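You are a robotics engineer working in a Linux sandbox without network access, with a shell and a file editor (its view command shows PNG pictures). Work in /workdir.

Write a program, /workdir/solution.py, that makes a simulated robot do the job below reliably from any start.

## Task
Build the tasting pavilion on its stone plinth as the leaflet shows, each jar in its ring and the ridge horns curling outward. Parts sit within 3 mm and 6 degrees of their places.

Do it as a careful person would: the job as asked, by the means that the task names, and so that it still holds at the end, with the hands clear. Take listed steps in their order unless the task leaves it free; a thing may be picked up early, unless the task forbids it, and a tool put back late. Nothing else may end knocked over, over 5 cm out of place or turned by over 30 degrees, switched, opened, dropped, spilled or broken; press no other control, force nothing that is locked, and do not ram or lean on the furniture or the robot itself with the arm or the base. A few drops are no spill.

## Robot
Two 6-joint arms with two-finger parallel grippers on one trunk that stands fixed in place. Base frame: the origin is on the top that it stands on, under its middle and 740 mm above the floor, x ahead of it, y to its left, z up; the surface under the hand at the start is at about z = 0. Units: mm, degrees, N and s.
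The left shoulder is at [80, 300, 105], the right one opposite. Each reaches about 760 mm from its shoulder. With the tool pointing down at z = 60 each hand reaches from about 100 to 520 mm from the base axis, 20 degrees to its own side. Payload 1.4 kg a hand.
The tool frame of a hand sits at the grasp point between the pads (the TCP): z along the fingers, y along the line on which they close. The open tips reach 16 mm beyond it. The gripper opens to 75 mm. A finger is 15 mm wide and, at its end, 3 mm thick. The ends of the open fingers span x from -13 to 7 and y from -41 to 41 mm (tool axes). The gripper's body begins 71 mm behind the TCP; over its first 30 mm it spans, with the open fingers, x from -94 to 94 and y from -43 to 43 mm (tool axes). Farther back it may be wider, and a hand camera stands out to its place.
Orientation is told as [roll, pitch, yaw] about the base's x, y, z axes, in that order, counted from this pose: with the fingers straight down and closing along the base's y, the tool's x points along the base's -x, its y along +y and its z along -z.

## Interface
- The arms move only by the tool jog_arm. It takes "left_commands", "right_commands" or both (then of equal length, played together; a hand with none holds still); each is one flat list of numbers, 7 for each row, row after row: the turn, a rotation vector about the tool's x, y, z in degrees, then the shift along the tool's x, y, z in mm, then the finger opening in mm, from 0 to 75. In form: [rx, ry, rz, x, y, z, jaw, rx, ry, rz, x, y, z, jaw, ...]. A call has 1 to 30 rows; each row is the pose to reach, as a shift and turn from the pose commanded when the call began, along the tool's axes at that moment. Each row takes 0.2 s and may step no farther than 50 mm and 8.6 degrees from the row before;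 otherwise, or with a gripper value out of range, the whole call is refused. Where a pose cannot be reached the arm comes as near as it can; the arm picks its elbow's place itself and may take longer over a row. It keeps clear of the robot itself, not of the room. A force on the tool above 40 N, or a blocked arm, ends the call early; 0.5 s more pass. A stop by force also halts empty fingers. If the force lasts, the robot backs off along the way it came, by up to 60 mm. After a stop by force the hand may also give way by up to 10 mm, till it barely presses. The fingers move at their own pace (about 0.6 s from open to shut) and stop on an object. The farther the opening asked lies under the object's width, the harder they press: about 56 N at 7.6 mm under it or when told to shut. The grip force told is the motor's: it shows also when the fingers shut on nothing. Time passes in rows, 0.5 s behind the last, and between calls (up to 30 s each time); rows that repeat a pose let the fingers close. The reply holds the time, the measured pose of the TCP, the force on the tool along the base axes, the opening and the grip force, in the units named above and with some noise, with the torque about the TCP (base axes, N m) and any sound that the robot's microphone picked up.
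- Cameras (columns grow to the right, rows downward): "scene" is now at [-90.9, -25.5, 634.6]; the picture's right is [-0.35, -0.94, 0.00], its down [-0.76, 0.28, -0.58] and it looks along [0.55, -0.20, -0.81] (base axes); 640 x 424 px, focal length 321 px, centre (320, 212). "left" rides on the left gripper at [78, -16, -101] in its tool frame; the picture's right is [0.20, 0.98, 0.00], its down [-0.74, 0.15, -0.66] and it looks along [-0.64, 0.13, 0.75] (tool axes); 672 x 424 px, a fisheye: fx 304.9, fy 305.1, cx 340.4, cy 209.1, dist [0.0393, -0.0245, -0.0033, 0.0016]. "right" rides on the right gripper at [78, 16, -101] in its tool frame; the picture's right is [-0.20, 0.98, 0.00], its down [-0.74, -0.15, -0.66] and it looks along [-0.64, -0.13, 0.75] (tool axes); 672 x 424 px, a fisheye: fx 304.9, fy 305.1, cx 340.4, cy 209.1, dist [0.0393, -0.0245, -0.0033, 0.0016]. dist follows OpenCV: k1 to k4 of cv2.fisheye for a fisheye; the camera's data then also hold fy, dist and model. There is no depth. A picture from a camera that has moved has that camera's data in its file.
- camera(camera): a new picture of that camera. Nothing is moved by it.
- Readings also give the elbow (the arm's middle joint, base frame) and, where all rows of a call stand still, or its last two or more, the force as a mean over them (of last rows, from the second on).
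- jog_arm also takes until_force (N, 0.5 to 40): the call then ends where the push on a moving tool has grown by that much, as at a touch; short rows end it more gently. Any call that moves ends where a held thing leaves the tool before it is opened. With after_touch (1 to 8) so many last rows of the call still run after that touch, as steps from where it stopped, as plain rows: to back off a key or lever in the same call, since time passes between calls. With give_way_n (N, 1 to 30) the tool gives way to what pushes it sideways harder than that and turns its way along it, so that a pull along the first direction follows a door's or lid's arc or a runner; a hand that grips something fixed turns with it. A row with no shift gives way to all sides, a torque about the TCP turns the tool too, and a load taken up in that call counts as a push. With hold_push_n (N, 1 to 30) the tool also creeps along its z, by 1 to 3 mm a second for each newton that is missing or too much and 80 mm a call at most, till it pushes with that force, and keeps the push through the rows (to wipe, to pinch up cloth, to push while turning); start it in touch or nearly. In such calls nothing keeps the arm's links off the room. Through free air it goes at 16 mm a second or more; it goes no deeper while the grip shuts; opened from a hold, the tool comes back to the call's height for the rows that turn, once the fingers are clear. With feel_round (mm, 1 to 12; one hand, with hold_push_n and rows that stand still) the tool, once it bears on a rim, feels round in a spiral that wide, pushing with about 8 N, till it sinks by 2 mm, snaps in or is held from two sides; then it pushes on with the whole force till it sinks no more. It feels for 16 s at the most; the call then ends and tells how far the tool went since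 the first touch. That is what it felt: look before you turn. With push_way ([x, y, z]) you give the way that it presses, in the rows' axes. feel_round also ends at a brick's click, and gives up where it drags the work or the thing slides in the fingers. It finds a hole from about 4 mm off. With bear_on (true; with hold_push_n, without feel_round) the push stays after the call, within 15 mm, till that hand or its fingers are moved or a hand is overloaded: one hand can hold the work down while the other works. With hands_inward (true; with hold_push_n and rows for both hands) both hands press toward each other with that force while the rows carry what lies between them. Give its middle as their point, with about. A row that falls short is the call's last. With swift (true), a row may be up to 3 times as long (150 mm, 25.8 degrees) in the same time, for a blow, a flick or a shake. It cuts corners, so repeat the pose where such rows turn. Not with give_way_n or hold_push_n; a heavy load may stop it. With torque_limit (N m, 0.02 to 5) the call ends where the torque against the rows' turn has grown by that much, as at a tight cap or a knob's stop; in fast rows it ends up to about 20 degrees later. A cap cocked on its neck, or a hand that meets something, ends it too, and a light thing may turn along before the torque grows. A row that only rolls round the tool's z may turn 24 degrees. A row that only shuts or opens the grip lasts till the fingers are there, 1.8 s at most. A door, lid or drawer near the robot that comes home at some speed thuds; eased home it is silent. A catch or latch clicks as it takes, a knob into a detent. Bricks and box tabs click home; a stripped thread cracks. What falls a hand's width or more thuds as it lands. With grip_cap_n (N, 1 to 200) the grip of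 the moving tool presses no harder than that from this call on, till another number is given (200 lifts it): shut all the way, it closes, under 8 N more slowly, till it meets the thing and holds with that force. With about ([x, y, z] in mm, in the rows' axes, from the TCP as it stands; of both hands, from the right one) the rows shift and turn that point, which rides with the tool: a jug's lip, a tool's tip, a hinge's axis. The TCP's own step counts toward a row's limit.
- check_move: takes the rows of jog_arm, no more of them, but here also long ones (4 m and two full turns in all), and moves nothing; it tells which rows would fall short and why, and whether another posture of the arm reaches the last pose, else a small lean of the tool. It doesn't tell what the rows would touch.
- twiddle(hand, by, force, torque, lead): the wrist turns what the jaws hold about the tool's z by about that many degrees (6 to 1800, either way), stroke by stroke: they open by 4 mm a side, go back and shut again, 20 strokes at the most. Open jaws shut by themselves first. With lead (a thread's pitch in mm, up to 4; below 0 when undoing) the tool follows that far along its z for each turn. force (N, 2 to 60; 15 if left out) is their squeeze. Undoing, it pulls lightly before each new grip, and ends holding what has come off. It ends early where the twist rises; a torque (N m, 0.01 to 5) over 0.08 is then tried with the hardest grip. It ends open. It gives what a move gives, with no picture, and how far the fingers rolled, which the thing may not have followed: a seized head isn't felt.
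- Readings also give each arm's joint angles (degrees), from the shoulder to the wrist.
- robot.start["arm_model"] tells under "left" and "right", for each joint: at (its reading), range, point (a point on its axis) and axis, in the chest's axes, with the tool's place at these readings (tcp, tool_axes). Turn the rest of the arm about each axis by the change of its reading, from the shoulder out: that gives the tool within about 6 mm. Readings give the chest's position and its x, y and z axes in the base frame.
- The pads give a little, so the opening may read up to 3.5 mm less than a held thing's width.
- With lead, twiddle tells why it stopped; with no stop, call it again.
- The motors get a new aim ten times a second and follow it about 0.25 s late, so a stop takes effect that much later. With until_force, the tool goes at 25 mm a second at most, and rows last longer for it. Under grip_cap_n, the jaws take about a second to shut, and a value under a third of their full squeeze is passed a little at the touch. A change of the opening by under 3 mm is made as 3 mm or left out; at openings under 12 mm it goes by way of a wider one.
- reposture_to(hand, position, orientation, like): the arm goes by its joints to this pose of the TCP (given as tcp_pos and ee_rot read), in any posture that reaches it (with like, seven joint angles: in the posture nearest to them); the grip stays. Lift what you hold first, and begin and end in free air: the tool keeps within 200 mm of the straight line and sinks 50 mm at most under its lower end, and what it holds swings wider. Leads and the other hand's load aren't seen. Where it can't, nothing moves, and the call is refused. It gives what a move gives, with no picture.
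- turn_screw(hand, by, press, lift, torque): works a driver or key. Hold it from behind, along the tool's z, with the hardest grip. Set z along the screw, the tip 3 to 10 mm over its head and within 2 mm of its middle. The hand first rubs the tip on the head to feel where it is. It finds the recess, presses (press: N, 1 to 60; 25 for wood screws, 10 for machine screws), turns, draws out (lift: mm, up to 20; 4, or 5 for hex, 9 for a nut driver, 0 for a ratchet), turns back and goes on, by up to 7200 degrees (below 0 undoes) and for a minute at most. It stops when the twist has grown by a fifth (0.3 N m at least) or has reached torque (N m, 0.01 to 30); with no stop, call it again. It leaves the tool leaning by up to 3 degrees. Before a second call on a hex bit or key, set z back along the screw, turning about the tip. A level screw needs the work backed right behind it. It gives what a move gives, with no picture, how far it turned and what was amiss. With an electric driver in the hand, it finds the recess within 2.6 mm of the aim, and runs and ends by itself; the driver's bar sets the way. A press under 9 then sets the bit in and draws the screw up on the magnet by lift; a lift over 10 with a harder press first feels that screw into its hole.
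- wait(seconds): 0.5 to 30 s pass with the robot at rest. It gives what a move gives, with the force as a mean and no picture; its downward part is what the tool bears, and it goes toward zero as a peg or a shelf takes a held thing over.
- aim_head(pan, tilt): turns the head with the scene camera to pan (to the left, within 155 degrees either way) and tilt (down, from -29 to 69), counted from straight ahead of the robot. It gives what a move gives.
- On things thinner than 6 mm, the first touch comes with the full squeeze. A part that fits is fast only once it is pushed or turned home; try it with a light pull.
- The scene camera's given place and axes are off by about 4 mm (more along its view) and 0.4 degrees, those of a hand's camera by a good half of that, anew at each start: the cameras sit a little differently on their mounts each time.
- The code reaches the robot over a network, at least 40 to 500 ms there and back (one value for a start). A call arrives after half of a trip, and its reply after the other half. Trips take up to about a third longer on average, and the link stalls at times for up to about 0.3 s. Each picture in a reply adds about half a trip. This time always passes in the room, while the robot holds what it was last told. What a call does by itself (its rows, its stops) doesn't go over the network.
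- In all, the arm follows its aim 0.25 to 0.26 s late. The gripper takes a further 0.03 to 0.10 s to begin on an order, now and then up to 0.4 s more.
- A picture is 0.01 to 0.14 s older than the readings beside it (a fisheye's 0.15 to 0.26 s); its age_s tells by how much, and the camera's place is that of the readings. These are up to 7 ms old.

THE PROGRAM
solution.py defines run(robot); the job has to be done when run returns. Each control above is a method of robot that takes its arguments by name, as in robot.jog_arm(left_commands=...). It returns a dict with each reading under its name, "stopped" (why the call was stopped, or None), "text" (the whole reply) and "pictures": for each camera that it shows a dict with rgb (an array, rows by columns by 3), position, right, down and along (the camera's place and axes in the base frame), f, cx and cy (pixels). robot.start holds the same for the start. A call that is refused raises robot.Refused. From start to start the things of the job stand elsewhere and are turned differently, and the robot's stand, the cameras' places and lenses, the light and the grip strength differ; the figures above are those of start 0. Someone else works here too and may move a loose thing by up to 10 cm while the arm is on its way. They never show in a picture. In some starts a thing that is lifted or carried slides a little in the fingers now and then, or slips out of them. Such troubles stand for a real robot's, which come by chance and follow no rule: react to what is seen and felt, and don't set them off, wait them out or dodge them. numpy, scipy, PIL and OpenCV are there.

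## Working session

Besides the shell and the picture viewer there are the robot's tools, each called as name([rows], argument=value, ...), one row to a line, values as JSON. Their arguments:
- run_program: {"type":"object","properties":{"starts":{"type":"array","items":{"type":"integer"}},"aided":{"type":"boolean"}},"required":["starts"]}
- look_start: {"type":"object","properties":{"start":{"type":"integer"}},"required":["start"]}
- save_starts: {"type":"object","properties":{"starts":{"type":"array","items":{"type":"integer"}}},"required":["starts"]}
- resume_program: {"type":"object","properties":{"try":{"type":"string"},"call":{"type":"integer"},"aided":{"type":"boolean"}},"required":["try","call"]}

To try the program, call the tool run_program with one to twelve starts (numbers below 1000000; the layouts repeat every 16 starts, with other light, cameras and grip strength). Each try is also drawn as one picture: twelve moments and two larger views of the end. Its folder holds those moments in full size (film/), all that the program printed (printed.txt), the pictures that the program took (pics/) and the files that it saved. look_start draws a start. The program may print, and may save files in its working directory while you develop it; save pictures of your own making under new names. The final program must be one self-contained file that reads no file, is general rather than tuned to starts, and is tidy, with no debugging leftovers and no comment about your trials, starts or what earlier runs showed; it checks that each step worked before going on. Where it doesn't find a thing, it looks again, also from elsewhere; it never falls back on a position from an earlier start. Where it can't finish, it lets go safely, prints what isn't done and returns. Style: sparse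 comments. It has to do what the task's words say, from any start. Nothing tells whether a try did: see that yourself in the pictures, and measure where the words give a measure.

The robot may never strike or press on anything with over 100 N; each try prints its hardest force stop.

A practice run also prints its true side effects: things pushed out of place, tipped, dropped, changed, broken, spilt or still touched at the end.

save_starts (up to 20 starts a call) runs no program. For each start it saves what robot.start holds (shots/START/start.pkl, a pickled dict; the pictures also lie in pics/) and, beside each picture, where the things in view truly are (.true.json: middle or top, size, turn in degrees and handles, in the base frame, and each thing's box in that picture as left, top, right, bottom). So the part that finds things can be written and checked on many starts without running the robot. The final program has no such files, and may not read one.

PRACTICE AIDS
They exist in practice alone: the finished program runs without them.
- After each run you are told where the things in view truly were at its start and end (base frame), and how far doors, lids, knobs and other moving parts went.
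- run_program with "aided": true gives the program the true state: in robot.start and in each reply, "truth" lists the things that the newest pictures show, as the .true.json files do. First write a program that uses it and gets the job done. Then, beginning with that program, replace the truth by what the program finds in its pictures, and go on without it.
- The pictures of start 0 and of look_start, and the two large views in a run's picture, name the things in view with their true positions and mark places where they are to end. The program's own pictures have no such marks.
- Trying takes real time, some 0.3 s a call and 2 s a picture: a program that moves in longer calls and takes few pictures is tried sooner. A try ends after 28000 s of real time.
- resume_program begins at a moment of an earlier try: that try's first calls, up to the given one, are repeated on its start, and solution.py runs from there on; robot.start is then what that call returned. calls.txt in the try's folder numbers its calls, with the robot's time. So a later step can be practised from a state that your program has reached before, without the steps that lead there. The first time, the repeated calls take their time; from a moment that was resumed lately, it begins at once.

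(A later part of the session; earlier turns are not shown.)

```bash
cd /workdir && cat src/f_plan.py src/g_act.py
```

```text
# ---------------------------------------------------------------- planning

MARGIN = 16.
HOVER, RUN_UP = 4., 9.
CRUISE = 88.
LEG = 3.


def between(a, b, step):
    count = max(1, int(np.ceil(abs(b - a).max() / step)))
    return a + (b - a) * np.arange(1, count + 1)[:, None] / count


class Hold:
    """One way for an arm to have a part at a seat. `exit` is the shift that takes the open hand clear."""

    def __init__(self, arm, grip, fold, seat, lean, cost):
        self.arm, self.grip, self.fold = arm, grip, fold
        self.seat, self.lean, self.cost = seat, lean, cost
        self.exit = None

    def tool(self, heights=0.):
        return self.seat.way(self.lean, heights) @ self.fold @ self.grip.pose

    def last(self):
        return self.seat.last(self.lean, self.fold @ self.grip.pose, self.grip.opening)

    def clear(self, share=1.):
        return self.last() @ shift(*self.exit * share)


class Planner:
    def __init__(self, world):
        self.world = world

    def clearance(self, arm, q, opening, without=(), load=None, within=MARGIN + 8, fingers=True):
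        """Least distance from everything at each row of joint angles; load is (shape, pose in the tool)."""
        world, q = self.world, np.atleast_2d(q)
        column, upper, *groups = arm.spheres(q, opening)
        if not fingers:
            groups[-1] = groups[-1][0][:, -len(arm.hand):], groups[-1][1][-len(arm.hand):]
        if load:
            groups.append((carry(arm.pose(q) @ load[1], load[0].cloud), np.zeros(len(load[0].cloud))))
        centres = np.concatenate([c for c, _ in groups + [upper]], 1)
        radii = np.concatenate([r for _, r in groups + [upper]])
        out = np.minimum(centres[..., 2], world.wall() - centres[..., 0]) - radii
        gaps = world.gap(centres.reshape(-1, 3), np.tile(radii + within, len(q)), (*without, arm.held))
        out = np.minimum(out, gaps.reshape(out.shape) - radii).min(1)
        few = np.flatnonzero((radii > 14) | (np.arange(len(radii)) % 5 == 0))
        centres, radii = centres[:, few], radii[few]
        others = [(MAST[:, :3], MAST[:, 3])] + world.other(arm).spheres()
        points, sizes = (np.concatenate(part) for part in zip(*others))
        some = (sizes > 14) | (np.arange(len(sizes)) % 12 == 0)
        apart = cdist(centres.reshape(-1, 3), points[some]) - sizes[some]
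        out = np.minimum(out, (apart.min(1).reshape(len(q), -1) - radii).min(1) - 6)
        hand = slice(np.searchsorted(few, len(groups[0][1])), np.searchsorted(few, sum(len(r) for _, r in groups)))
        for points, sizes in column, upper:
            apart = norm(centres[:, hand, None] - points[:, None], axis=3) - sizes - radii[hand, None]
            out = np.minimum(out, apart.min((1, 2)))
        return np.minimum(out, within)

    def path(self, arm, goal, opening, margin=MARGIN):
        """Joint angles that lead to the goal; the margin shrinks near ends that lie close to something."""
        body = arm.held
        load = body and (body.shape, body.local)
        ends = np.array([arm.q, goal])
        tips, tight = place_of(arm.pose(ends)), self.clearance(arm, ends, opening, load=load)
        upright = np.cos(np.radians(TIPPING.get(body.kind, 180))) if body else -1
        if body:
            upright = min(upright, (arm.pose(ends) @ body.local)[:, 2, 2].min() - .05)

        def lowest(T):
            return np.minimum(T[:, 2, 3], carry(T @ body.local, body.shape.corners)[..., 2].min(1) if body else np.inf)

        floors = lowest(arm.pose(ends)) - 14
        least = min(arm.angles(arm.chain(ends)[5])[1].min(), 3) - .5

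        def free(q):
            for part in (q[::4], q) if len(q) > 8 else (q,):
                T = arm.pose(part)
                away = cdist(place_of(T), tips)
                need = np.minimum((np.minimum(tight - .5, tight * .7) + .15 * away).min(1), margin)
                if arm.angles(arm.chain(part)[5])[1].min() < least or body and (T @ body.local)[:, 2, 2].min() < upright:
                    return False
                ramps = floors + .6 * cdist(T[:, :2, 3], tips[:, :2])
                if (lowest(T) < np.minimum(ramps.min(1), CRUISE)).any():
                    return False
                if (self.clearance(arm, part, opening, load=load, within=margin + 1) < need).any():
                    return False
            return True

        def joined(a, b):
            return free(between(a, b, 1.3))

        if joined(*ends):
            return list(ends)
        trees = [[[end]] for end in ends]
        for tree in trees:
            T = arm.pose(tree[0][0])
            for back, up, tilt in (0, 40, 0), (0, 110, 15), (45, 15, 0), (30, 70, 20):
                wrist = place_of(T @ shift(-44, 0, -166)) - (60, 300 * arm.side, 0)
                raised = motion([0, 0, up, *(tilt * unit(np.array([wrist[1], -wrist[0], 0])))])
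                q, room = arm.solve(shift(*place_of(T)) @ raised @ shift(*-place_of(T)) @ T @ shift(z=-back))
                if room > 1 and joined(tree[0][0], q):
                    tree.append(tree[0] + [q])
        for a, b in itertools.product(*trees):
            if joined(a[-1], b[-1]):
                return self.shorten(a + b[::-1], joined)
        for attempt in range(500):
            q = ends[0] + (ends[1] - ends[0]) * RANDOM.random() + RANDOM.normal((0, -10, -6, 0, 0, 0), min(8 + attempt / 6, 22))
            q = q.clip(*(arm.limits + (6, -6)).T).clip((-999, -45, 35, -99, 35, -999), (999, 99, 999, 99, 145, 999))
            if not free(q[None]):
                continue
            links = []
            for tree in trees:
                for branch in sorted(tree, key=lambda b: norm(b[-1] - q))[:2]:
                    if joined(branch[-1], q):
                        tree.append(branch + [q])
                        links.append(tree[-1])
                        break
            if len(links) == 2:
                return self.shorten(links[0] + links[1][-2::-1], joined)
        raise Trouble('no free path')

    @staticmethod
    def shorten(path, joined):
        out, i = [path[0]], 0
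        while i < len(path) - 1:
            i = next(j for j in range(len(path) - 1, i, -1) if j == i + 1 or joined(path[i], path[j]))
            out.append(path[i])
        for i, share in itertools.product(range(1, len(out) - 1), (.4, .2)):
            q = out[i] + share * ((out[i - 1] + out[i + 1]) / 2 - out[i])
            if joined(out[i - 1], q) and joined(q, out[i + 1]):
                out[i] = q
        return out

    @staticmethod
    def holds(body, seats, hands):
        """For each seat and each (arm, grip) in `hands`, the holds that the joints can reach, cheapest first."""
        count = FOLDS.get(body.kind, 2)
        folds = turn(Z, np.arange(count) * 360 / count)
        ways = [(k, lean) for k, seat in enumerate(seats) for lean in seat.leans]
        poses = np.array([seats[k].way(lean, [0, seats[k].depth + HOVER + RUN_UP]) for k, lean in ways])
        tipples, out = np.array([isinstance(seats[k], Tipple) for k, _ in ways]), {}
        for j, (arm, grip) in enumerate(hands):
            q, room = arm.angles(poses[:, None] @ folds[:, None] @ grip.pose, arm.error[arm.JOINTS])
            room = room.min(-1)
            room[tipples[:, None] & (abs((poses[:, :1] @ folds @ grip.pose)[..., 2, 1]) < .6)] = -1
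            room[carry(poses[:, :1] @ folds @ grip.pose, arm.hull)[..., 2].min(-1) < 0] = -1
            awkward = (abs(q[..., 0, 4] - 90) + abs(q[..., 0, 5]) / 3) / 60
            for i, f in zip(*np.nonzero(room > (.3 if grip is body.grip else 1.5))):
                k, lean = ways[i]
                cost = grip.cost + seats[k].cost + 12 / max(room[i, f], 1) + (lean - seats[k].leans[0]) / 3 + awkward[i, f]
                out.setdefault((k, j), []).append(Hold(arm, grip, folds[f], seats[k], lean, cost))
        return {key: sorted(holds, key=lambda hold: hold.cost) for key, holds in out.items()}

    def check(self, body, hold):
        """Adds to the cost where the hand has little room at the seat or on its way out."""
        saved = body.parent, body.local
        body.parent, body.local = None, hold.seat.pose()
        hold.exit = np.zeros(3)
        hold.cost += self.tightness(body, hold)
        body.parent, body.local = saved

    def tightness(self, body, hold):
        arm, opening, last = hold.arm, hold.grip.opening, hold.last()
        q, room = arm.solve(np.array([last, *hold.tool(np.linspace(0, hold.seat.depth + HOVER + RUN_UP, 4))]))
        least = -.5 if hold.grip is body.grip else 1
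        if room.min() < least or self.clearance(arm, q, opening, [body], within=3.).min() < least:
            return np.inf
        slack = self.clearance(arm, q[:2], opening, [body], within=12., fingers=False).min()
        up, back, lengths, best = last[2, :3], -np.eye(3)[2], np.arange(6, 55, 6), 0
        for way in unit(np.array([back, up + back, up, up * up[2] + back, (-1, 0, -1), (-1, 0, -.3)])):
            q, room = arm.solve(last @ shift(*np.outer(way, lengths)))
            gaps = self.clearance(arm, q, opening, within=MARGIN)
            usable = np.cumprod((room > least) & (gaps > least)) * (np.minimum(gaps, 8) + lengths / 20) * (lengths > 15)
            if usable.max() > best + .3:
                best, hold.exit = usable.max(), way * lengths[usable.argmax()]
            if best > 10:
                break
        return 8 / max(slack, .5) + max(0, 9 - best) / 2 if best > 5 else np.inf

    def route(self, body, goals, avoid=()):
        """The cheapest holds (take, give, take, give, ...) that lead to a goal, straight or by way of stops.

        Of a part that is in a hand already, the first take is None.
        """
        hands = [(arm, grip) for arm in self.world.arms for grip in GRIPS[body.kind]]
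        if isinstance(body.parent, Arm):
            hands.append((body.parent, body.grip))
        best = None
        for detour in False, True:
            seats = [body.seat()] + goals + (self.stops(body) if detour else [])
            holds = {(k, j): options for (k, j), options in self.holds(body, seats, hands).items()
                     if k or not (hands[j] in avoid or isinstance(body.parent, Arm))}
            ends = np.array([0 if seat in goals else np.inf for seat in seats])
            best = self.cheapest(body, holds, ends, [seats.index(seat.rest) for seat in seats], len(hands), best)
            if best and best[0] < 20:
                break
        if best is None:
            raise Trouble(f'no way to move the {body.kind}')
        return best[1]

    def cheapest(self, body, holds, ends, after, hands, best):
        """Checks the holds of the cheapest chain from the first seat to an end, until one chain stands.

        A part that is let go at seat k is taken up again at seat after[k].
        """
        cost, held = np.full((len(ends), hands), np.inf), isinstance(body.parent, Arm)
        for key, options in holds.items():
            cost[key] = options[0].cost
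        for _ in range(1500):
            togo = [ends]
            for _ in range(3):
                onward = (cost + togo[-1][:, None]).min(0)
                togo.append(np.minimum(togo[-1], (cost + onward).min(1)[after] + LEG))
            total = onward[-1] + LEG if held else togo[-1][0]
            if total >= (best[0] if best else np.inf):
                break
            keys, seat = [], 0
            for ahead in togo[-2::-1]:
                if ends[seat]:
                    onward = (cost + ahead[:, None]).min(0)
                    hand = hands - 1 if held and not keys else (cost[seat] + onward).argmin()
                    keys += [(seat, hand), ((cost[:, hand] + ahead).argmin(), hand)]
                    seat = after[keys[-1][0]]
            fresh = [key for key in keys[-1:] + keys if key in holds and holds[key][0].exit is None]
            if not fresh:
                return total, [holds[key][0] if key in holds else None for key in keys]
            options = holds[fresh[0]]
            options[0].cost -= 1
            self.check(body, options[0])
            options.sort(key=lambda hold: hold.cost)
            cost[fresh[0]] = options[0].cost
        return best

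    def stops(self, body, away=0.):
        """Places where a part can wait for another grip, at least `away` from the plinth's middle."""
        world, out = self.world, []
        if body.kind in RACKED:
            places, depth = RACKED[body.kind]
            taken = [place_of(b.local) for b in world.bodies if b.parent is world.rack and b is not body]
            out += [Seat(world.rack, T @ turn(Z, yaw), depth) for yaw in range(0, 360, 90 if body.kind == 'horn' else 360)
                    for T in places if all(norm(place_of(T) - p) > 10 for p in taken)]
        for rest, period in rests(body.kind)[:2 if body.kind == 'horn' else 1]:
            spots = np.array([shift(x, y) @ turn(Z, yaw)
                              for x in range(140, 600, 40) for y in range(-600, 240, 40) for yaw in range(*period, 15)])
            cloud = carry(rest, body.shape.cloud)
            outline = carry(spots, cloud[cloud[:, 2] < 25][::3])
            gaps = world.gap(outline.reshape(-1, 3), 42., [body]).reshape(len(spots), -1).min(1)
            bases = cdist(outline.reshape(-1, 3), [(60, y, 0) for y in (-380, -300, -220, 220, 300)] + [(0, 0, 0)])
            ok = gaps > (40 if body.kind == 'horn' else 20)
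            ok &= (bases.reshape(len(spots), -1).min(1) > 75) & world.on_table(outline).all(1)
            ok &= norm(place_of(spots) - place_of(world.plinth.pose()), axis=1) > away
            for spot in RANDOM.permutation(spots[ok])[:500]:
                out.append(Seat(None, spot @ rest, 12))
                if body.kind == 'horn' or 'beam' in body.kind and abs(body.pose()[2, 2]) < .8:
                    out.append(Tipple(out[-1], spot @ shift(cloud[:, 0].min())))
        return out

    def vantages(self, arm, point, distances, headings=range(-180, 180, 15), tilts=range(0, 100, 12)):
        """Joint angles, with the eye's pose, from which the hand's camera sees a point clear of the fingers."""
        sight = unit(MOUNTS[arm.name][:3, :3] @ (0, -.2, 1))
        T = np.array([shift(*point) @ pointing(h, t) @ shift(*-(place_of(MOUNTS[arm.name]) + d * sight))
                      for d in distances for h in headings for t in tilts])
        q, room = arm.solve(T)
        return q[room > 7], (T @ MOUNTS[arm.name])[room > 7]


# ---------------------------------------------------------------- moving

PARKS = {'right': np.array([-110., 5, 50, 75, 90, 0]), 'left': np.array([95., -15, 70, 75, 90, 0])}


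def goals(world, kind, body=None):
    plinth = world.plinth
    top = SLAB + SHOULDER
    if kind in ('red jar', 'green jar'):
        return [Seat(plinth, shift(HALL, 27 if kind == 'red jar' else -27, SLAB), 7)]
    if kind == 'post':
        return [Seat(plinth, shift(x, y, SLAB), 22) for x, y in SOCKETS]
    if kind == 'long beam':
        return [Seat(plinth, shift(HALL + x, 0, top), 24.5, (0, 2, 4, 6)) for x in (48, -48)]
    if kind == 'short beam':
        return [Seat(plinth, shift(HALL, y, top + 12) @ turn(Z, 90), 12.5) for y in (-70, 70)]
    if kind == 'wide roof':
        return [Seat(plinth, shift(HALL, 0, top + 24 - EAVE), EAVE + 1)]
    if kind == 'steep roof':
        return [Seat(world.all('wide roof')[0], shift(z=POCKET), 13)]
    if kind == 'horn':
        return [Seat(world.all('steep roof')[0], turn(Z, a) @ shift(0, -24, RIDGE), 11, (0, 3, 6)) for a in (0, 180)]
    return [Slot(plinth, shift(-82.4, 0, SLAB), 5, (21, 23))]


class Hands:
    def __init__(self, world):
        self.world, self.robot, self.plan = world, world.robot, Planner(world)

    def sync(self, arm):
        """Ties the robot's own command to the present pose, from which the rows are counted."""
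        arm.aim, T = arm.q, arm.chain(arm.q)[5]
        angles = Rotation.from_matrix((T @ DOWN)[:3, :3]).as_euler('xyz', degrees=True)
        self.world.read(self.robot.reposture_to(hand=arm.name, position=place_of(T).tolist(),
                                                orientation=angles.tolist()))

    @staticmethod
    def commands(arm, start, rows):
        steps = amount(inv(arm.chain(start)[5]) @ arm.chain(rows)[5])
        rows = np.c_[steps[:, 3:], steps[:, :3], np.full(len(rows), arm.opening)]
        return {arm.name + '_commands': rows.ravel().tolist()}

    def jog(self, arm, rows, **options):
        """Afterwards the rows are counted from where the arm has got to, which takes up its sag."""
        for k in range(0, len(rows), 24):
            part = np.array(rows[k:k + 24])
            reply = self.robot.jog_arm(**self.commands(arm, arm.aim, part), **options)
            self.world.read(reply)
            arm.aim = part[-1]
            if reply['stopped'] or abs(arm.aim - arm.q).max() > 6:
                arm.aim = arm.q
                raise Trouble(str(reply['stopped'] or 'the arm fell short'))
        arm.aim = arm.q

    def follow(self, arm, path, step=32.):
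        """Runs through joint angles, slower where things are near and with a halt at each corner."""
        rows, load = [], arm.held and (arm.held.shape, arm.held.local)
        for a, b in zip([arm.aim] + path[1:], path[1:]):
            q = np.vstack([a, between(a, b, .5)])
            T = arm.chain(q)[5]
            moves = amount(inv(T[:-1]) @ T[1:])
            gaps = np.repeat(self.plan.clearance(arm, q[::4], arm.jaw, load=load, within=30.), 4)[:len(moves)]
            pace = np.maximum(norm(moves[:, :3], axis=1), norm(moves[:, 3:], axis=1) * 4.5)
            time = np.r_[0, np.cumsum(pace / np.clip(gaps * 1.1, 7, step) + 1e-6)]
            count = int(np.ceil(time[-1]))
            shares = np.interp(np.arange(1, count + 1) * time[-1] / count, time, np.linspace(0, 1, len(q)))
            rows += list(a + (b - a) * shares[:, None]) + [b]
        self.jog(arm, rows)

    def go(self, arm, q, margin=MARGIN, short=0.):
        """Travels to the joint angles, or till the tool is `short` of its goal."""
        path = self.plan.path(arm, q, max(arm.jaw, arm.opening), margin)
        goal = place_of(arm.pose(q))
        while short and len(path) > 1:
            steps = between(path[-2], path.pop(), 1.)
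            far = steps[norm(place_of(arm.pose(steps)) - goal, axis=1) > short]
            if len(far):
                path.append(far[-1])
                break
        self.follow(arm, path)

    def reach(self, arm, T, short=0.):
        q, room = arm.solve(T)
        if room < -.5:
            raise Trouble('out of reach')
        self.go(arm, q, short=short)

    def park(self, arm):
        q = PARKS[arm.name]
        if abs(arm.q - q).max() > 3:
            self.go(arm, q)

    def glide(self, arm, *goals, step=5., **options):
        """Moves the tool along straight lines."""
        poses = [arm.pose(arm.aim)]
        for goal in goals:
            move = amount(inv(poses[-1]) @ goal)
            count = max(1, int(np.ceil(max(norm(move[:3]), 3 * norm(move[3:])) / step)))
            poses += list(poses[-1] @ motion(np.outer(np.arange(1, count + 1) / count, move)))
        q, room = arm.solve(np.array(poses[1:] + poses[-1:]))
        if room.min() < -.5:
            raise Trouble('out of reach')
        self.jog(arm, q, **options)

    def grip(self, arm, opening):
        if opening != arm.opening:
            arm.opening = float(opening)
            self.jog(arm, [arm.aim] * 4)
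```

```bash
cd /workdir && cat src/b_parts.py src/e_world.py
```

```text
# ---------------------------------------------------------------- the kit

SLAB = 20.
HALL = 12.5
SOCKETS = [(HALL + i * 48, j * 70) for i in (1, -1) for j in (-1, 1)]
POST_SEATS = [shift(25, y, 10) for y in (-90, -30, 30, 90)]
HORN_SEATS = [shift(-25, y, 10) for y in (-100, -45)]
SIGN_SEAT = shift(-28, 60, 10)
RACKED = {'post': (POST_SEATS, 20), 'horn': (HORN_SEATS, 11), 'sign': ([SIGN_SEAT], 8)}
SHOULDER = 115.
EAVE, POCKET, RIDGE = 21.6, 49.1, 63.2


def cup(colour, outer, mouth, z, x=0., y=0., taper=0., solid=True):
    (a, b), (c, d), (foot, top) = outer, mouth, z
    rings = [(a + taper, b + taper, foot), (a, b, top), (c, d, top), (c - 2.5, d - 2.5, top - 3), (c - 2.5, d - 2.5, foot)]
    return Loft(colour, [rect(*ring, x, y) for ring in rings], False, (3, 4), solid)


def beam(colour, length, reach):
    holes = [Loft('hole', [circle(8.85, z, 0, y, 16) for z in (.09, 11.91)], False, solid=False)
             for y in (-reach, reach)]
    return [Loft(colour, [rect(17.95, length, .1), rect(17.95, length, 11.9)])] + holes


def jar(colour):
    return [Loft(colour, [circle(44, 49.5), circle(44, 62.6)]),
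            Loft('glass', [circle(44.2, 2.7), circle(44.2, 49.5)], plain=(1,))]


SHAPES = {name: Shape(lofts) for name, lofts in {
    'plinth': [Loft('stone', [rect(194.6, 249.5, 3), rect(194.6, 249.5, 19.25)]),
               cup('teak', (15.05, 100), (7.8, 93.2), (SLAB, 30.2), -82.4)]
    + [cup('sand', (26.2, 26.2), (19.35, 19.35), (SLAB, 42.2), x, y, 5.65) for x, y in SOCKETS]
    + [Loft('gold', [circle(d, z, HALL, y) for d, z in ((53.6, SLAB), (53.6, 27.1), (47.3, 27.1), (47.3, SLAB))], False)
       for y in (-27, 27)],
    'rack': [Loft('pine', [rect(89.4, 249.3, .5), rect(89.4, 249.3, 8.9)]),
             cup('pine', (18, 102.1), (7.8, 93.2), (10, 17.8), *SIGN_SEAT[:2, 3])]
    + [cup('pine', (30.1, 30.1), (19.9, 19.9), (10, 30), *T[:2, 3]) for T in POST_SEATS]
    + [cup('pine', (20.1, 20.1), (11.65, 11.65), (10, 21), *T[:2, 3]) for T in HORN_SEATS],
    'leaflet': [Loft('paper', [[(-96.5, y, 0), (42, y, 265), (96.5, y, 0)] for y in (-210, 210)])],
    'red jar': jar('red'),
    'green jar': jar('green'),
    'post': [Loft('teak', [rect(16.1, 16.1, 0), rect(16.1, 16.1, SHOULDER)]),
             Loft('teak', [circle(d, z, n=12) for d, z in ((7.9, SHOULDER), (7.9, 134.5), (3.4, 138.6))], plain=(1,))],
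    'long beam': beam('teak', 189.8, 70),
    'short beam': beam('pine', 145.7, 48),
    'wide roof': [Loft('tile', [rect(176, 223.8, EAVE), rect(176, 223.8, 24.8), rect(50.1, 92, 46.5)]),
                  Loft('teak', [rect(69, 113, 0), rect(75, 119, 6), rect(75, 119, EAVE)], plain=(2,)),
                  cup('teak', (50.1, 92), (29.8, 63.6), (46.5, 61.2), solid=False)]
    + [Loft(None, [rect(a, b, z, s * x, s * y) for z in (46, 61)])
       for a, b, x, y in ((10, 92, 20, 0), (50, 14, 0, 39)) for s in (-1, 1)],
    'steep roof': [Loft('tile', [rect(61.6, 103.8, 12.1), rect(61.6, 103.8, 15.2), rect(16, 66.5, 61.6)]),
                   Loft('teak', [rect(21, 55, 0), rect(25, 59, 3), rect(25, 59, 12.1)], plain=(2,)),
                   Loft('teak', [rect(16, 64, 61.6), rect(16, 64, 74.2)])]
    + [Loft('hole', [rect(11.6, 11.6, z, 0, y) for z in (74.21, 64)], False, (1,), False) for y in (-24, 24)],
    'horn': [Loft('gold', plate([(-4, 0), (4, 0), (4, 11), (6.1, 11), (6.1, 20), (-.8, 27.6), (-9.8, 32.8), (-16.3, 32),
                                 (-8.6, 22), (-6.1, 11), (-4, 11)], 8))],
    'sign': [Loft('teal', plate([(-44.9, 0), (44.9, 0), (44.9, 37.8), (0, 50), (-44.9, 37.8)], 5)),
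             Loft('paper', plate([(-42, 11), (42, 11), (42, 36), (-42, 36)], 5.2), solid=False)],
}.items()}


class Grip:
    """A pose of the tool on a part."""

    def __init__(self, pose, width, opening, cost=0.):
        self.pose, self.width, self.opening, self.cost = pose, width, opening, cost


PADS = shift(-2, 0, 8)


def pinch(pad, heading, tilt, width, gap, cost, cant=0.):
    """A grip told by where the middle of the fingertips goes."""
    pose = shift(*pad) @ turn(X, cant) @ pointing(heading, tilt) @ inv(PADS)
    return Grip(pose, width, min(width + 2 * gap, 75.), cost)


def above(floor, tilt):
    """Height of the fingertips' middle at which their lowest corner just clears a floor."""
    return floor + 2 + 8 * np.cos(np.radians(tilt)) + (9 if tilt > 0 else 11) * abs(np.sin(np.radians(tilt)))


def beam_grips(offsets):
    return [pinch((0, y, above(0, tilt)), 90, tilt, 18, 8, abs(y) / 30 + abs(tilt - 12) / 14)
            for y in offsets for tilt in (-20, -10, 0, 10, 20, 28, 35)]


def horn_grip(side, tilt, depth=1., cant=40):
    """Across the horn: one pad flat on its sloping back, the other's lowest corner under its curl."""
    t = np.radians(tilt)
    pad = (side * (8 * np.cos(t) - 6 * np.sin(t) + depth), 11, 18 + 8 * np.sin(t) + 6 * np.cos(t))
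    return pinch(carry(turn(X, cant), np.array([pad]))[0], 90 - 90 * side, tilt, 13, 6, 3 + (1 - depth) / 2, cant)


JAR_GRIPS = [pinch((0, 0, 50), 0, tilt, 44, 5, abs(tilt - 25) / 15) for tilt in (0, 15, 25, 35, 45, 52)]
GRIPS = {
    'red jar': JAR_GRIPS,
    'green jar': JAR_GRIPS,
    'post': [pinch((3 * np.sin(np.radians(tilt)), 0, z), 0, tilt, 16, 9, abs(tilt - 35) / 15 + abs(z - 85) / 20)
             for z in (72, 85, 100) for tilt in (10, 22, 35, 45, 55, 65)],
    'long beam': beam_grips((-70, -50, -25, 0, 25, 50, 70)),
    'short beam': beam_grips((-45, -22, 0, 22, 45)),
    'wide roof': [pinch((0, 39.2, above(49, tilt)), heading, tilt, 14, 8, abs(tilt - 24) / 10)
                  for heading in (0, 180) for tilt in (20, 24, 28)]
    + [pinch((0, 0, above(46, tilt)), 90, tilt, 50, 8, abs(tilt - 10) / 15) for tilt in (0, 15, 28, 38)],
    'steep roof': [pinch((0, 0, above(60, tilt)), 0, tilt, 65, 5, abs(tilt - 35) / 20) for tilt in (20, 35, 42, 50)]
    + [pinch((0, y, above(59, tilt)), 90, tilt, 16, 9, abs(tilt - 15) / 20 + abs(y) / 8)
       for y in (0, 20) for tilt in (-15, 0, 7, 15, 30, 45, 58)],
    'horn': [pinch((0, -3, above(13, tilt)), heading, tilt, 8, 6, abs(tilt - 15) / 20)
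             for heading in (90, -90) for tilt in (0, 15, 30, 42)]
    + [horn_grip(side, tilt) for side in (1, -1) for tilt in (25, 35, 42, 48, 54, 62)]
    + [horn_grip(side, tilt, 1.2 - 13 * np.cos(np.radians(tilt))) for side in (1, -1) for tilt in (62, 68, 76, 90)],
    'sign': [pinch((0, y, above(26 - abs(y) / 5, tilt)), 90, tilt, 5, 7, abs(tilt - 10) / 20 + abs(y) / 25)
             for y in (-30, 0, 30) for tilt in (-45, -30, -15, 0, 15, 28, 40, 50)],
}
# How often a part fits onto itself in a full turn, and how far it may be tipped while it is carried.
FOLDS = {'red jar': 24, 'green jar': 24, 'post': 4, 'horn': 1}
TIPPING = {'red jar': 35, 'green jar': 35, 'wide roof': 30}
FLAT = turn(Y, 90)
LYING = {'horn': [FLAT, turn(X, 180) @ FLAT, turn(X, 69), turn(X, -90)], 'post': [FLAT], 'sign': [FLAT],
         'red jar': [FLAT], 'green jar': [FLAT], 'long beam': [FLAT], 'short beam': [FLAT]}


def rests(kind):
    """The ways in which a thing can lie on the table, each with the range of turns that look different."""
    shape, out = SHAPES[kind], []
    if kind not in RACKED:
        out.append((SAME, {'leaflet': (-45, 45), 'plinth': (0, 360), 'rack': (0, 360)}.get(kind, (0, 360 // FOLDS.get(kind, 2)))))
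    for T in LYING.get(kind, ()):
        middle, floor = carry(T, shape.middle[None])[0], carry(T, shape.corners)[:, 2].min()
        out.append((shift(-middle[0], -middle[1], -floor) @ T, (0, 180 if 'beam' in kind else 360)))
    return out


class Seat:
    """A place for a part, left by lifting it by `depth`. It may lean toward the robot on the way."""

    def __init__(self, parent, local, depth, leans=(0,)):
        self.parent, self.local, self.depth, self.leans = parent, local, depth, leans
        self.rest, self.cost = self, 0.

    def pose(self):
        return self.parent.pose() @ self.local if self.parent else self.local

    def way(self, lean, heights):
        """Poses of the part at these heights above where it is let go."""
        heights, T = np.asarray(heights, float), self.pose()
        axes = (self.parent.pose() if self.parent else SAME) * (1, 1, 1, 0) + shift(*place_of(T)) * (0, 0, 0, 1)
        return axes @ shift(z=heights) @ turn(Y, -lean * np.clip(heights / self.depth, 0, 1)) @ inv(axes) @ T

    def last(self, lean, tool, opening):
        """Where the open hand is before it draws back; `tool` is its pose on the part."""
        return self.pose() @ tool


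class Slot(Seat):
    """The eave leaves no room for an upright hand: the part goes in leaning, then a finger sets it upright."""

    def way(self, lean, heights):
        return self.pose() @ shift(.9, 0, 10 - self.depth) @ turn(Y, -lean) @ shift(z=heights)

    def last(self, lean, tool, opening):
        tips = carry(tool, np.array([[-6, 0, 14], [6, 0, 14]]))[:, 2].min()
        lean = lean + 11
        across = opening / 2 * np.cos(np.radians(lean)) - 2.5
        return self.pose() @ shift(across, 0, tips + 5) @ turn(Y, -lean) @ shift(z=-tips) @ tool


class Tipple(Seat):
    """A part that is held by its top and bottom is let go on an edge, leaning so far that it lies down."""

    def __init__(self, rest, hinge):
        super().__init__(None, rest.local, 12, (45,))
        self.rest, self.hinge, self.cost = rest, hinge, 4.

    def way(self, lean, heights):
        return self.hinge @ shift(z=np.add(heights, 1.5)) @ turn(Y, -lean) @ inv(self.hinge) @ self.local

    def last(self, lean, tool, opening):
        return self.hinge @ shift(22) @ inv(self.hinge) @ self.way(lean, 0.) @ tool


# ---------------------------------------------------------------- what is where

ON_TABLE = np.array([1, 1, .05, .03, .03, 1])
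IN_SEAT = np.array([.6, .6, .2, .6, .6, 2.5])
IN_HAND = np.array([.7, .35, .7, .7, 1.2, .7])


class World:
    def __init__(self, robot):
        self.robot, self.filter = robot, Filter()
        self.arms = [Arm(name, self.filter) for name in ('right', 'left')]
        self.head = Head(self.filter)
        kinds = ['plinth', 'rack', 'leaflet', 'wide roof', 'steep roof', 'red jar', 'green jar', 'sign']
        kinds += ['long beam', 'short beam', 'horn'] * 2 + ['post'] * 4
        self.bodies = [Body(kind, self.filter) for kind in kinds]
        self.plinth, self.rack, self.leaflet = self.bodies[:3]
        for kind, (seats, _) in RACKED.items():
            for body, seat in zip(self.all(kind), seats):
                body.put(self.rack, seat, IN_SEAT)
        self.table = np.ones(GRID.shape[:2], bool)
        self.read(robot.start)
        for arm in self.arms:
            arm.anchor()

    def all(self, kind):
        return [body for body in self.bodies if body.kind == kind]

    def other(self, arm):
        return self.arms[arm is self.arms[0]]

    def read(self, reply):
        self.reply = reply
        for arm in self.arms:
            T = shift(*reply[arm.name + '_tcp_pos'])
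            T[:3, :3] = Rotation.from_euler('xyz', reply[arm.name + '_ee_rot'], degrees=True).as_matrix()
            arm.moved(arm.angles(T @ DOWN)[0])
            arm.jaw = reply[arm.name + '_grip_width']

    def shapes(self, *without):
        return [(body.shape, body.pose()) for body in self.bodies if body.known() and body not in without]

    def wall(self):
        """Nothing is known of the room behind the farthest thing, so the arms stay short of it."""
        return max([600.] + [carry(T, shape.corners)[:, 0].max() + (0 if shape is self.leaflet.shape else 80)
                             for shape, T in self.shapes(*(arm.held for arm in self.arms))])

    def on_table(self, points):
        cells = ((points[..., :2] - GRID[0, 0]) / CELL).astype(int).clip(0, np.array(GRID.shape[:2]) - 1)
        return self.table[cells[..., 0], cells[..., 1]]

    def map_table(self, views):
        """The table is what looks like it all around the robot, and whatever that encloses."""
        bare = cv2.erode(np.uint8(Evidence(views, self.shapes()).plane('table', 0) > .3), np.ones((5, 5)))
        _, labels, stats, _ = cv2.connectedComponentsWithStats(bare)
        cells = np.argwhere(labels == 1 + stats[1:, cv2.CC_STAT_AREA].argmax())
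        self.table = cv2.fillConvexPoly(bare * 0, cv2.convexHull(cells[:, ::-1].astype(np.int32)), 1) > 0

    def gap(self, points, within, without=()):
        """Distance of each point from the nearest thing."""
        out = np.array(np.broadcast_to(within, len(points)), float)
        for shape, T in self.shapes(*without):
            near = np.flatnonzero(abs(points - carry(T, shape.middle[None])).max(1) < shape.radius + out)
            if len(near):
                out[near] = shape.distance(carry(inv(T), points[near]), out[near])
        return out

    def shows(self, eye, point, *without):
        """Whether no thing stands between an eye and a point."""
        return not any(shape.hides(place_of(inv(T) @ eye), carry(inv(T), point[None]), 14) for shape, T in self.shapes(*without))

    def picture(self, source, picture=None):
        picture = picture or self.robot.camera(camera=source.name)['pictures'][source.name]
        T = shift(*picture['position'])
        T[:3, :3] = Rotation.from_matrix(np.transpose([picture[k] for k in ('right', 'down', 'along')])).as_matrix()
        if source is not self.head:
            source.moved(source.angles(T @ inv(MOUNTS[source.name]))[0])
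        else:
            if norm(amount(inv(source.given) @ T)[3:]) > 2:
                self.filter.forget(source.slot, np.diag(source.DOUBT ** 2), .9)
            source.given = T
        return View(picture, source, self.arms)

    def belief(self, view, T, jacobian, shape):
        """How a shape's pose in the view hangs on the filter's errors, and its covariance."""
        A = adjoint(inv(T)) @ (jacobian - view.source.jacobian(view.source.eye))
        noise = spread(np.repeat([.12, .05 + 6 / shape.radius], 3), shift(*shape.middle))
        return A, A @ self.filter.P @ A.T + noise

    def match(self, view, body, extra=0.):
        A, S = self.belief(view, body.pose(), body.jacobian(), body.shape)
        return Match(view, body.shape, body.pose(), S + extra, view.blockers + self.shapes(body)).fit(), A

    def learn(self, view, match, A):
        self.filter.update(A, match.S, match.move, match.information)
        view.locate()

    def measure(self, view, body):
        """Fits the body; where it isn't as believed, tries it as nudged."""
        match, A = self.match(view, body)
        if match.size > 12 and body is not self.plinth and not (match.good() and match.surprise() < 4):
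            again, _ = self.match(view, body, body.nudge())
            if again.good() and again.support > match.support - .02 and again.surprise() < 4:
                self.filter.P[body.slot, body.slot] += body.nudge()
                match, body.looks = again, 0
        if match.good() and match.surprise() < 6:
            if body.parent is view.source:
                body.looks += 1
                match.information /= body.looks ** 2
            self.learn(view, match, A)
            match.used = True
        return match

    def look(self, source, first=(), picture=None):
        view = self.picture(source, picture)
        known = [body for body in self.bodies if body.known() and body is not self.leaflet]
        known.sort(key=lambda body: (body not in first, body is not self.plinth, -body.shape.radius))
        view.matches = {body: self.measure(view, body) for body in known if body in first or not view.fisheye
                        or norm(place_of(body.pose()) - place_of(view.pose)) < 520}
        return view

    def fit_fingers(self, view):
        arm = view.source
        for side, shape in FINGERS.items():
            T = arm.pose() @ shift(y=side * arm.jaw / 2)
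            A, S = self.belief(view, T, arm.jacobian(), shape)
            match = Match(view, shape, T, S, [(PALM, arm.pose() @ shift(z=4))]).fit()
            if match.support > .55 and match.surprise() < 5:
                self.learn(view, match, A)

    def find(self, body, views, near=None, within=160., fallen=False):
        """Looks for a thing that lies on the table, and takes the best fit if it is a good one."""
        body.parent = body.local = None
        evidence = Evidence(views, self.shapes())
        reach = np.min([norm(GRID - (60, y), axis=2) for y in (-300, 300)], 0)
        allowed = (reach < 820) & (reach > 70) & (GRID[..., 0] > 20) & (norm(GRID, axis=2) > 70)
        if near is not None:
            allowed &= norm(GRID - near[:2], axis=2) < within
        pieces = [(body.shape, SAME)] + [(b.shape, b.local) for b in self.bodies if b.parent is body]
        found = []
        for rest, period in rests(body.kind)[:None if fallen else 1]:
            marks = leaflet_pattern() if body is self.leaflet else pattern([(s, rest @ T) for s, T in pieces])
            found += [(score, T @ rest) for score, T in evidence.candidates(marks, period, allowed)]
        if body is self.leaflet:
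            if found[0][0] > .45:
                body.put(None, found[0][1], ON_TABLE)
            return body.known()
        best, vague = (0, None), ON_TABLE * [4, 4, 1, 1, 1, max(4, 250 / body.shape.radius)]
        for score, T in found:
            if score > max(.2, .6 * max(s for s, _ in found)) and self.gap(carry(T, body.shape.cloud), 5., [body]).min() > -4:
                body.put(None, T, vague)
                matches = [self.match(view, body)[0] for view in views]
                merit = score + max((m.support + m.colour for m in matches if m.good()), default=-9)
                if merit > best[0]:
                    best = merit, T
                body.local = None
        if best[1] is None:
            return False
        body.put(None, best[1], vague)
        for view in views:
            self.measure(view, body)
        return True
```

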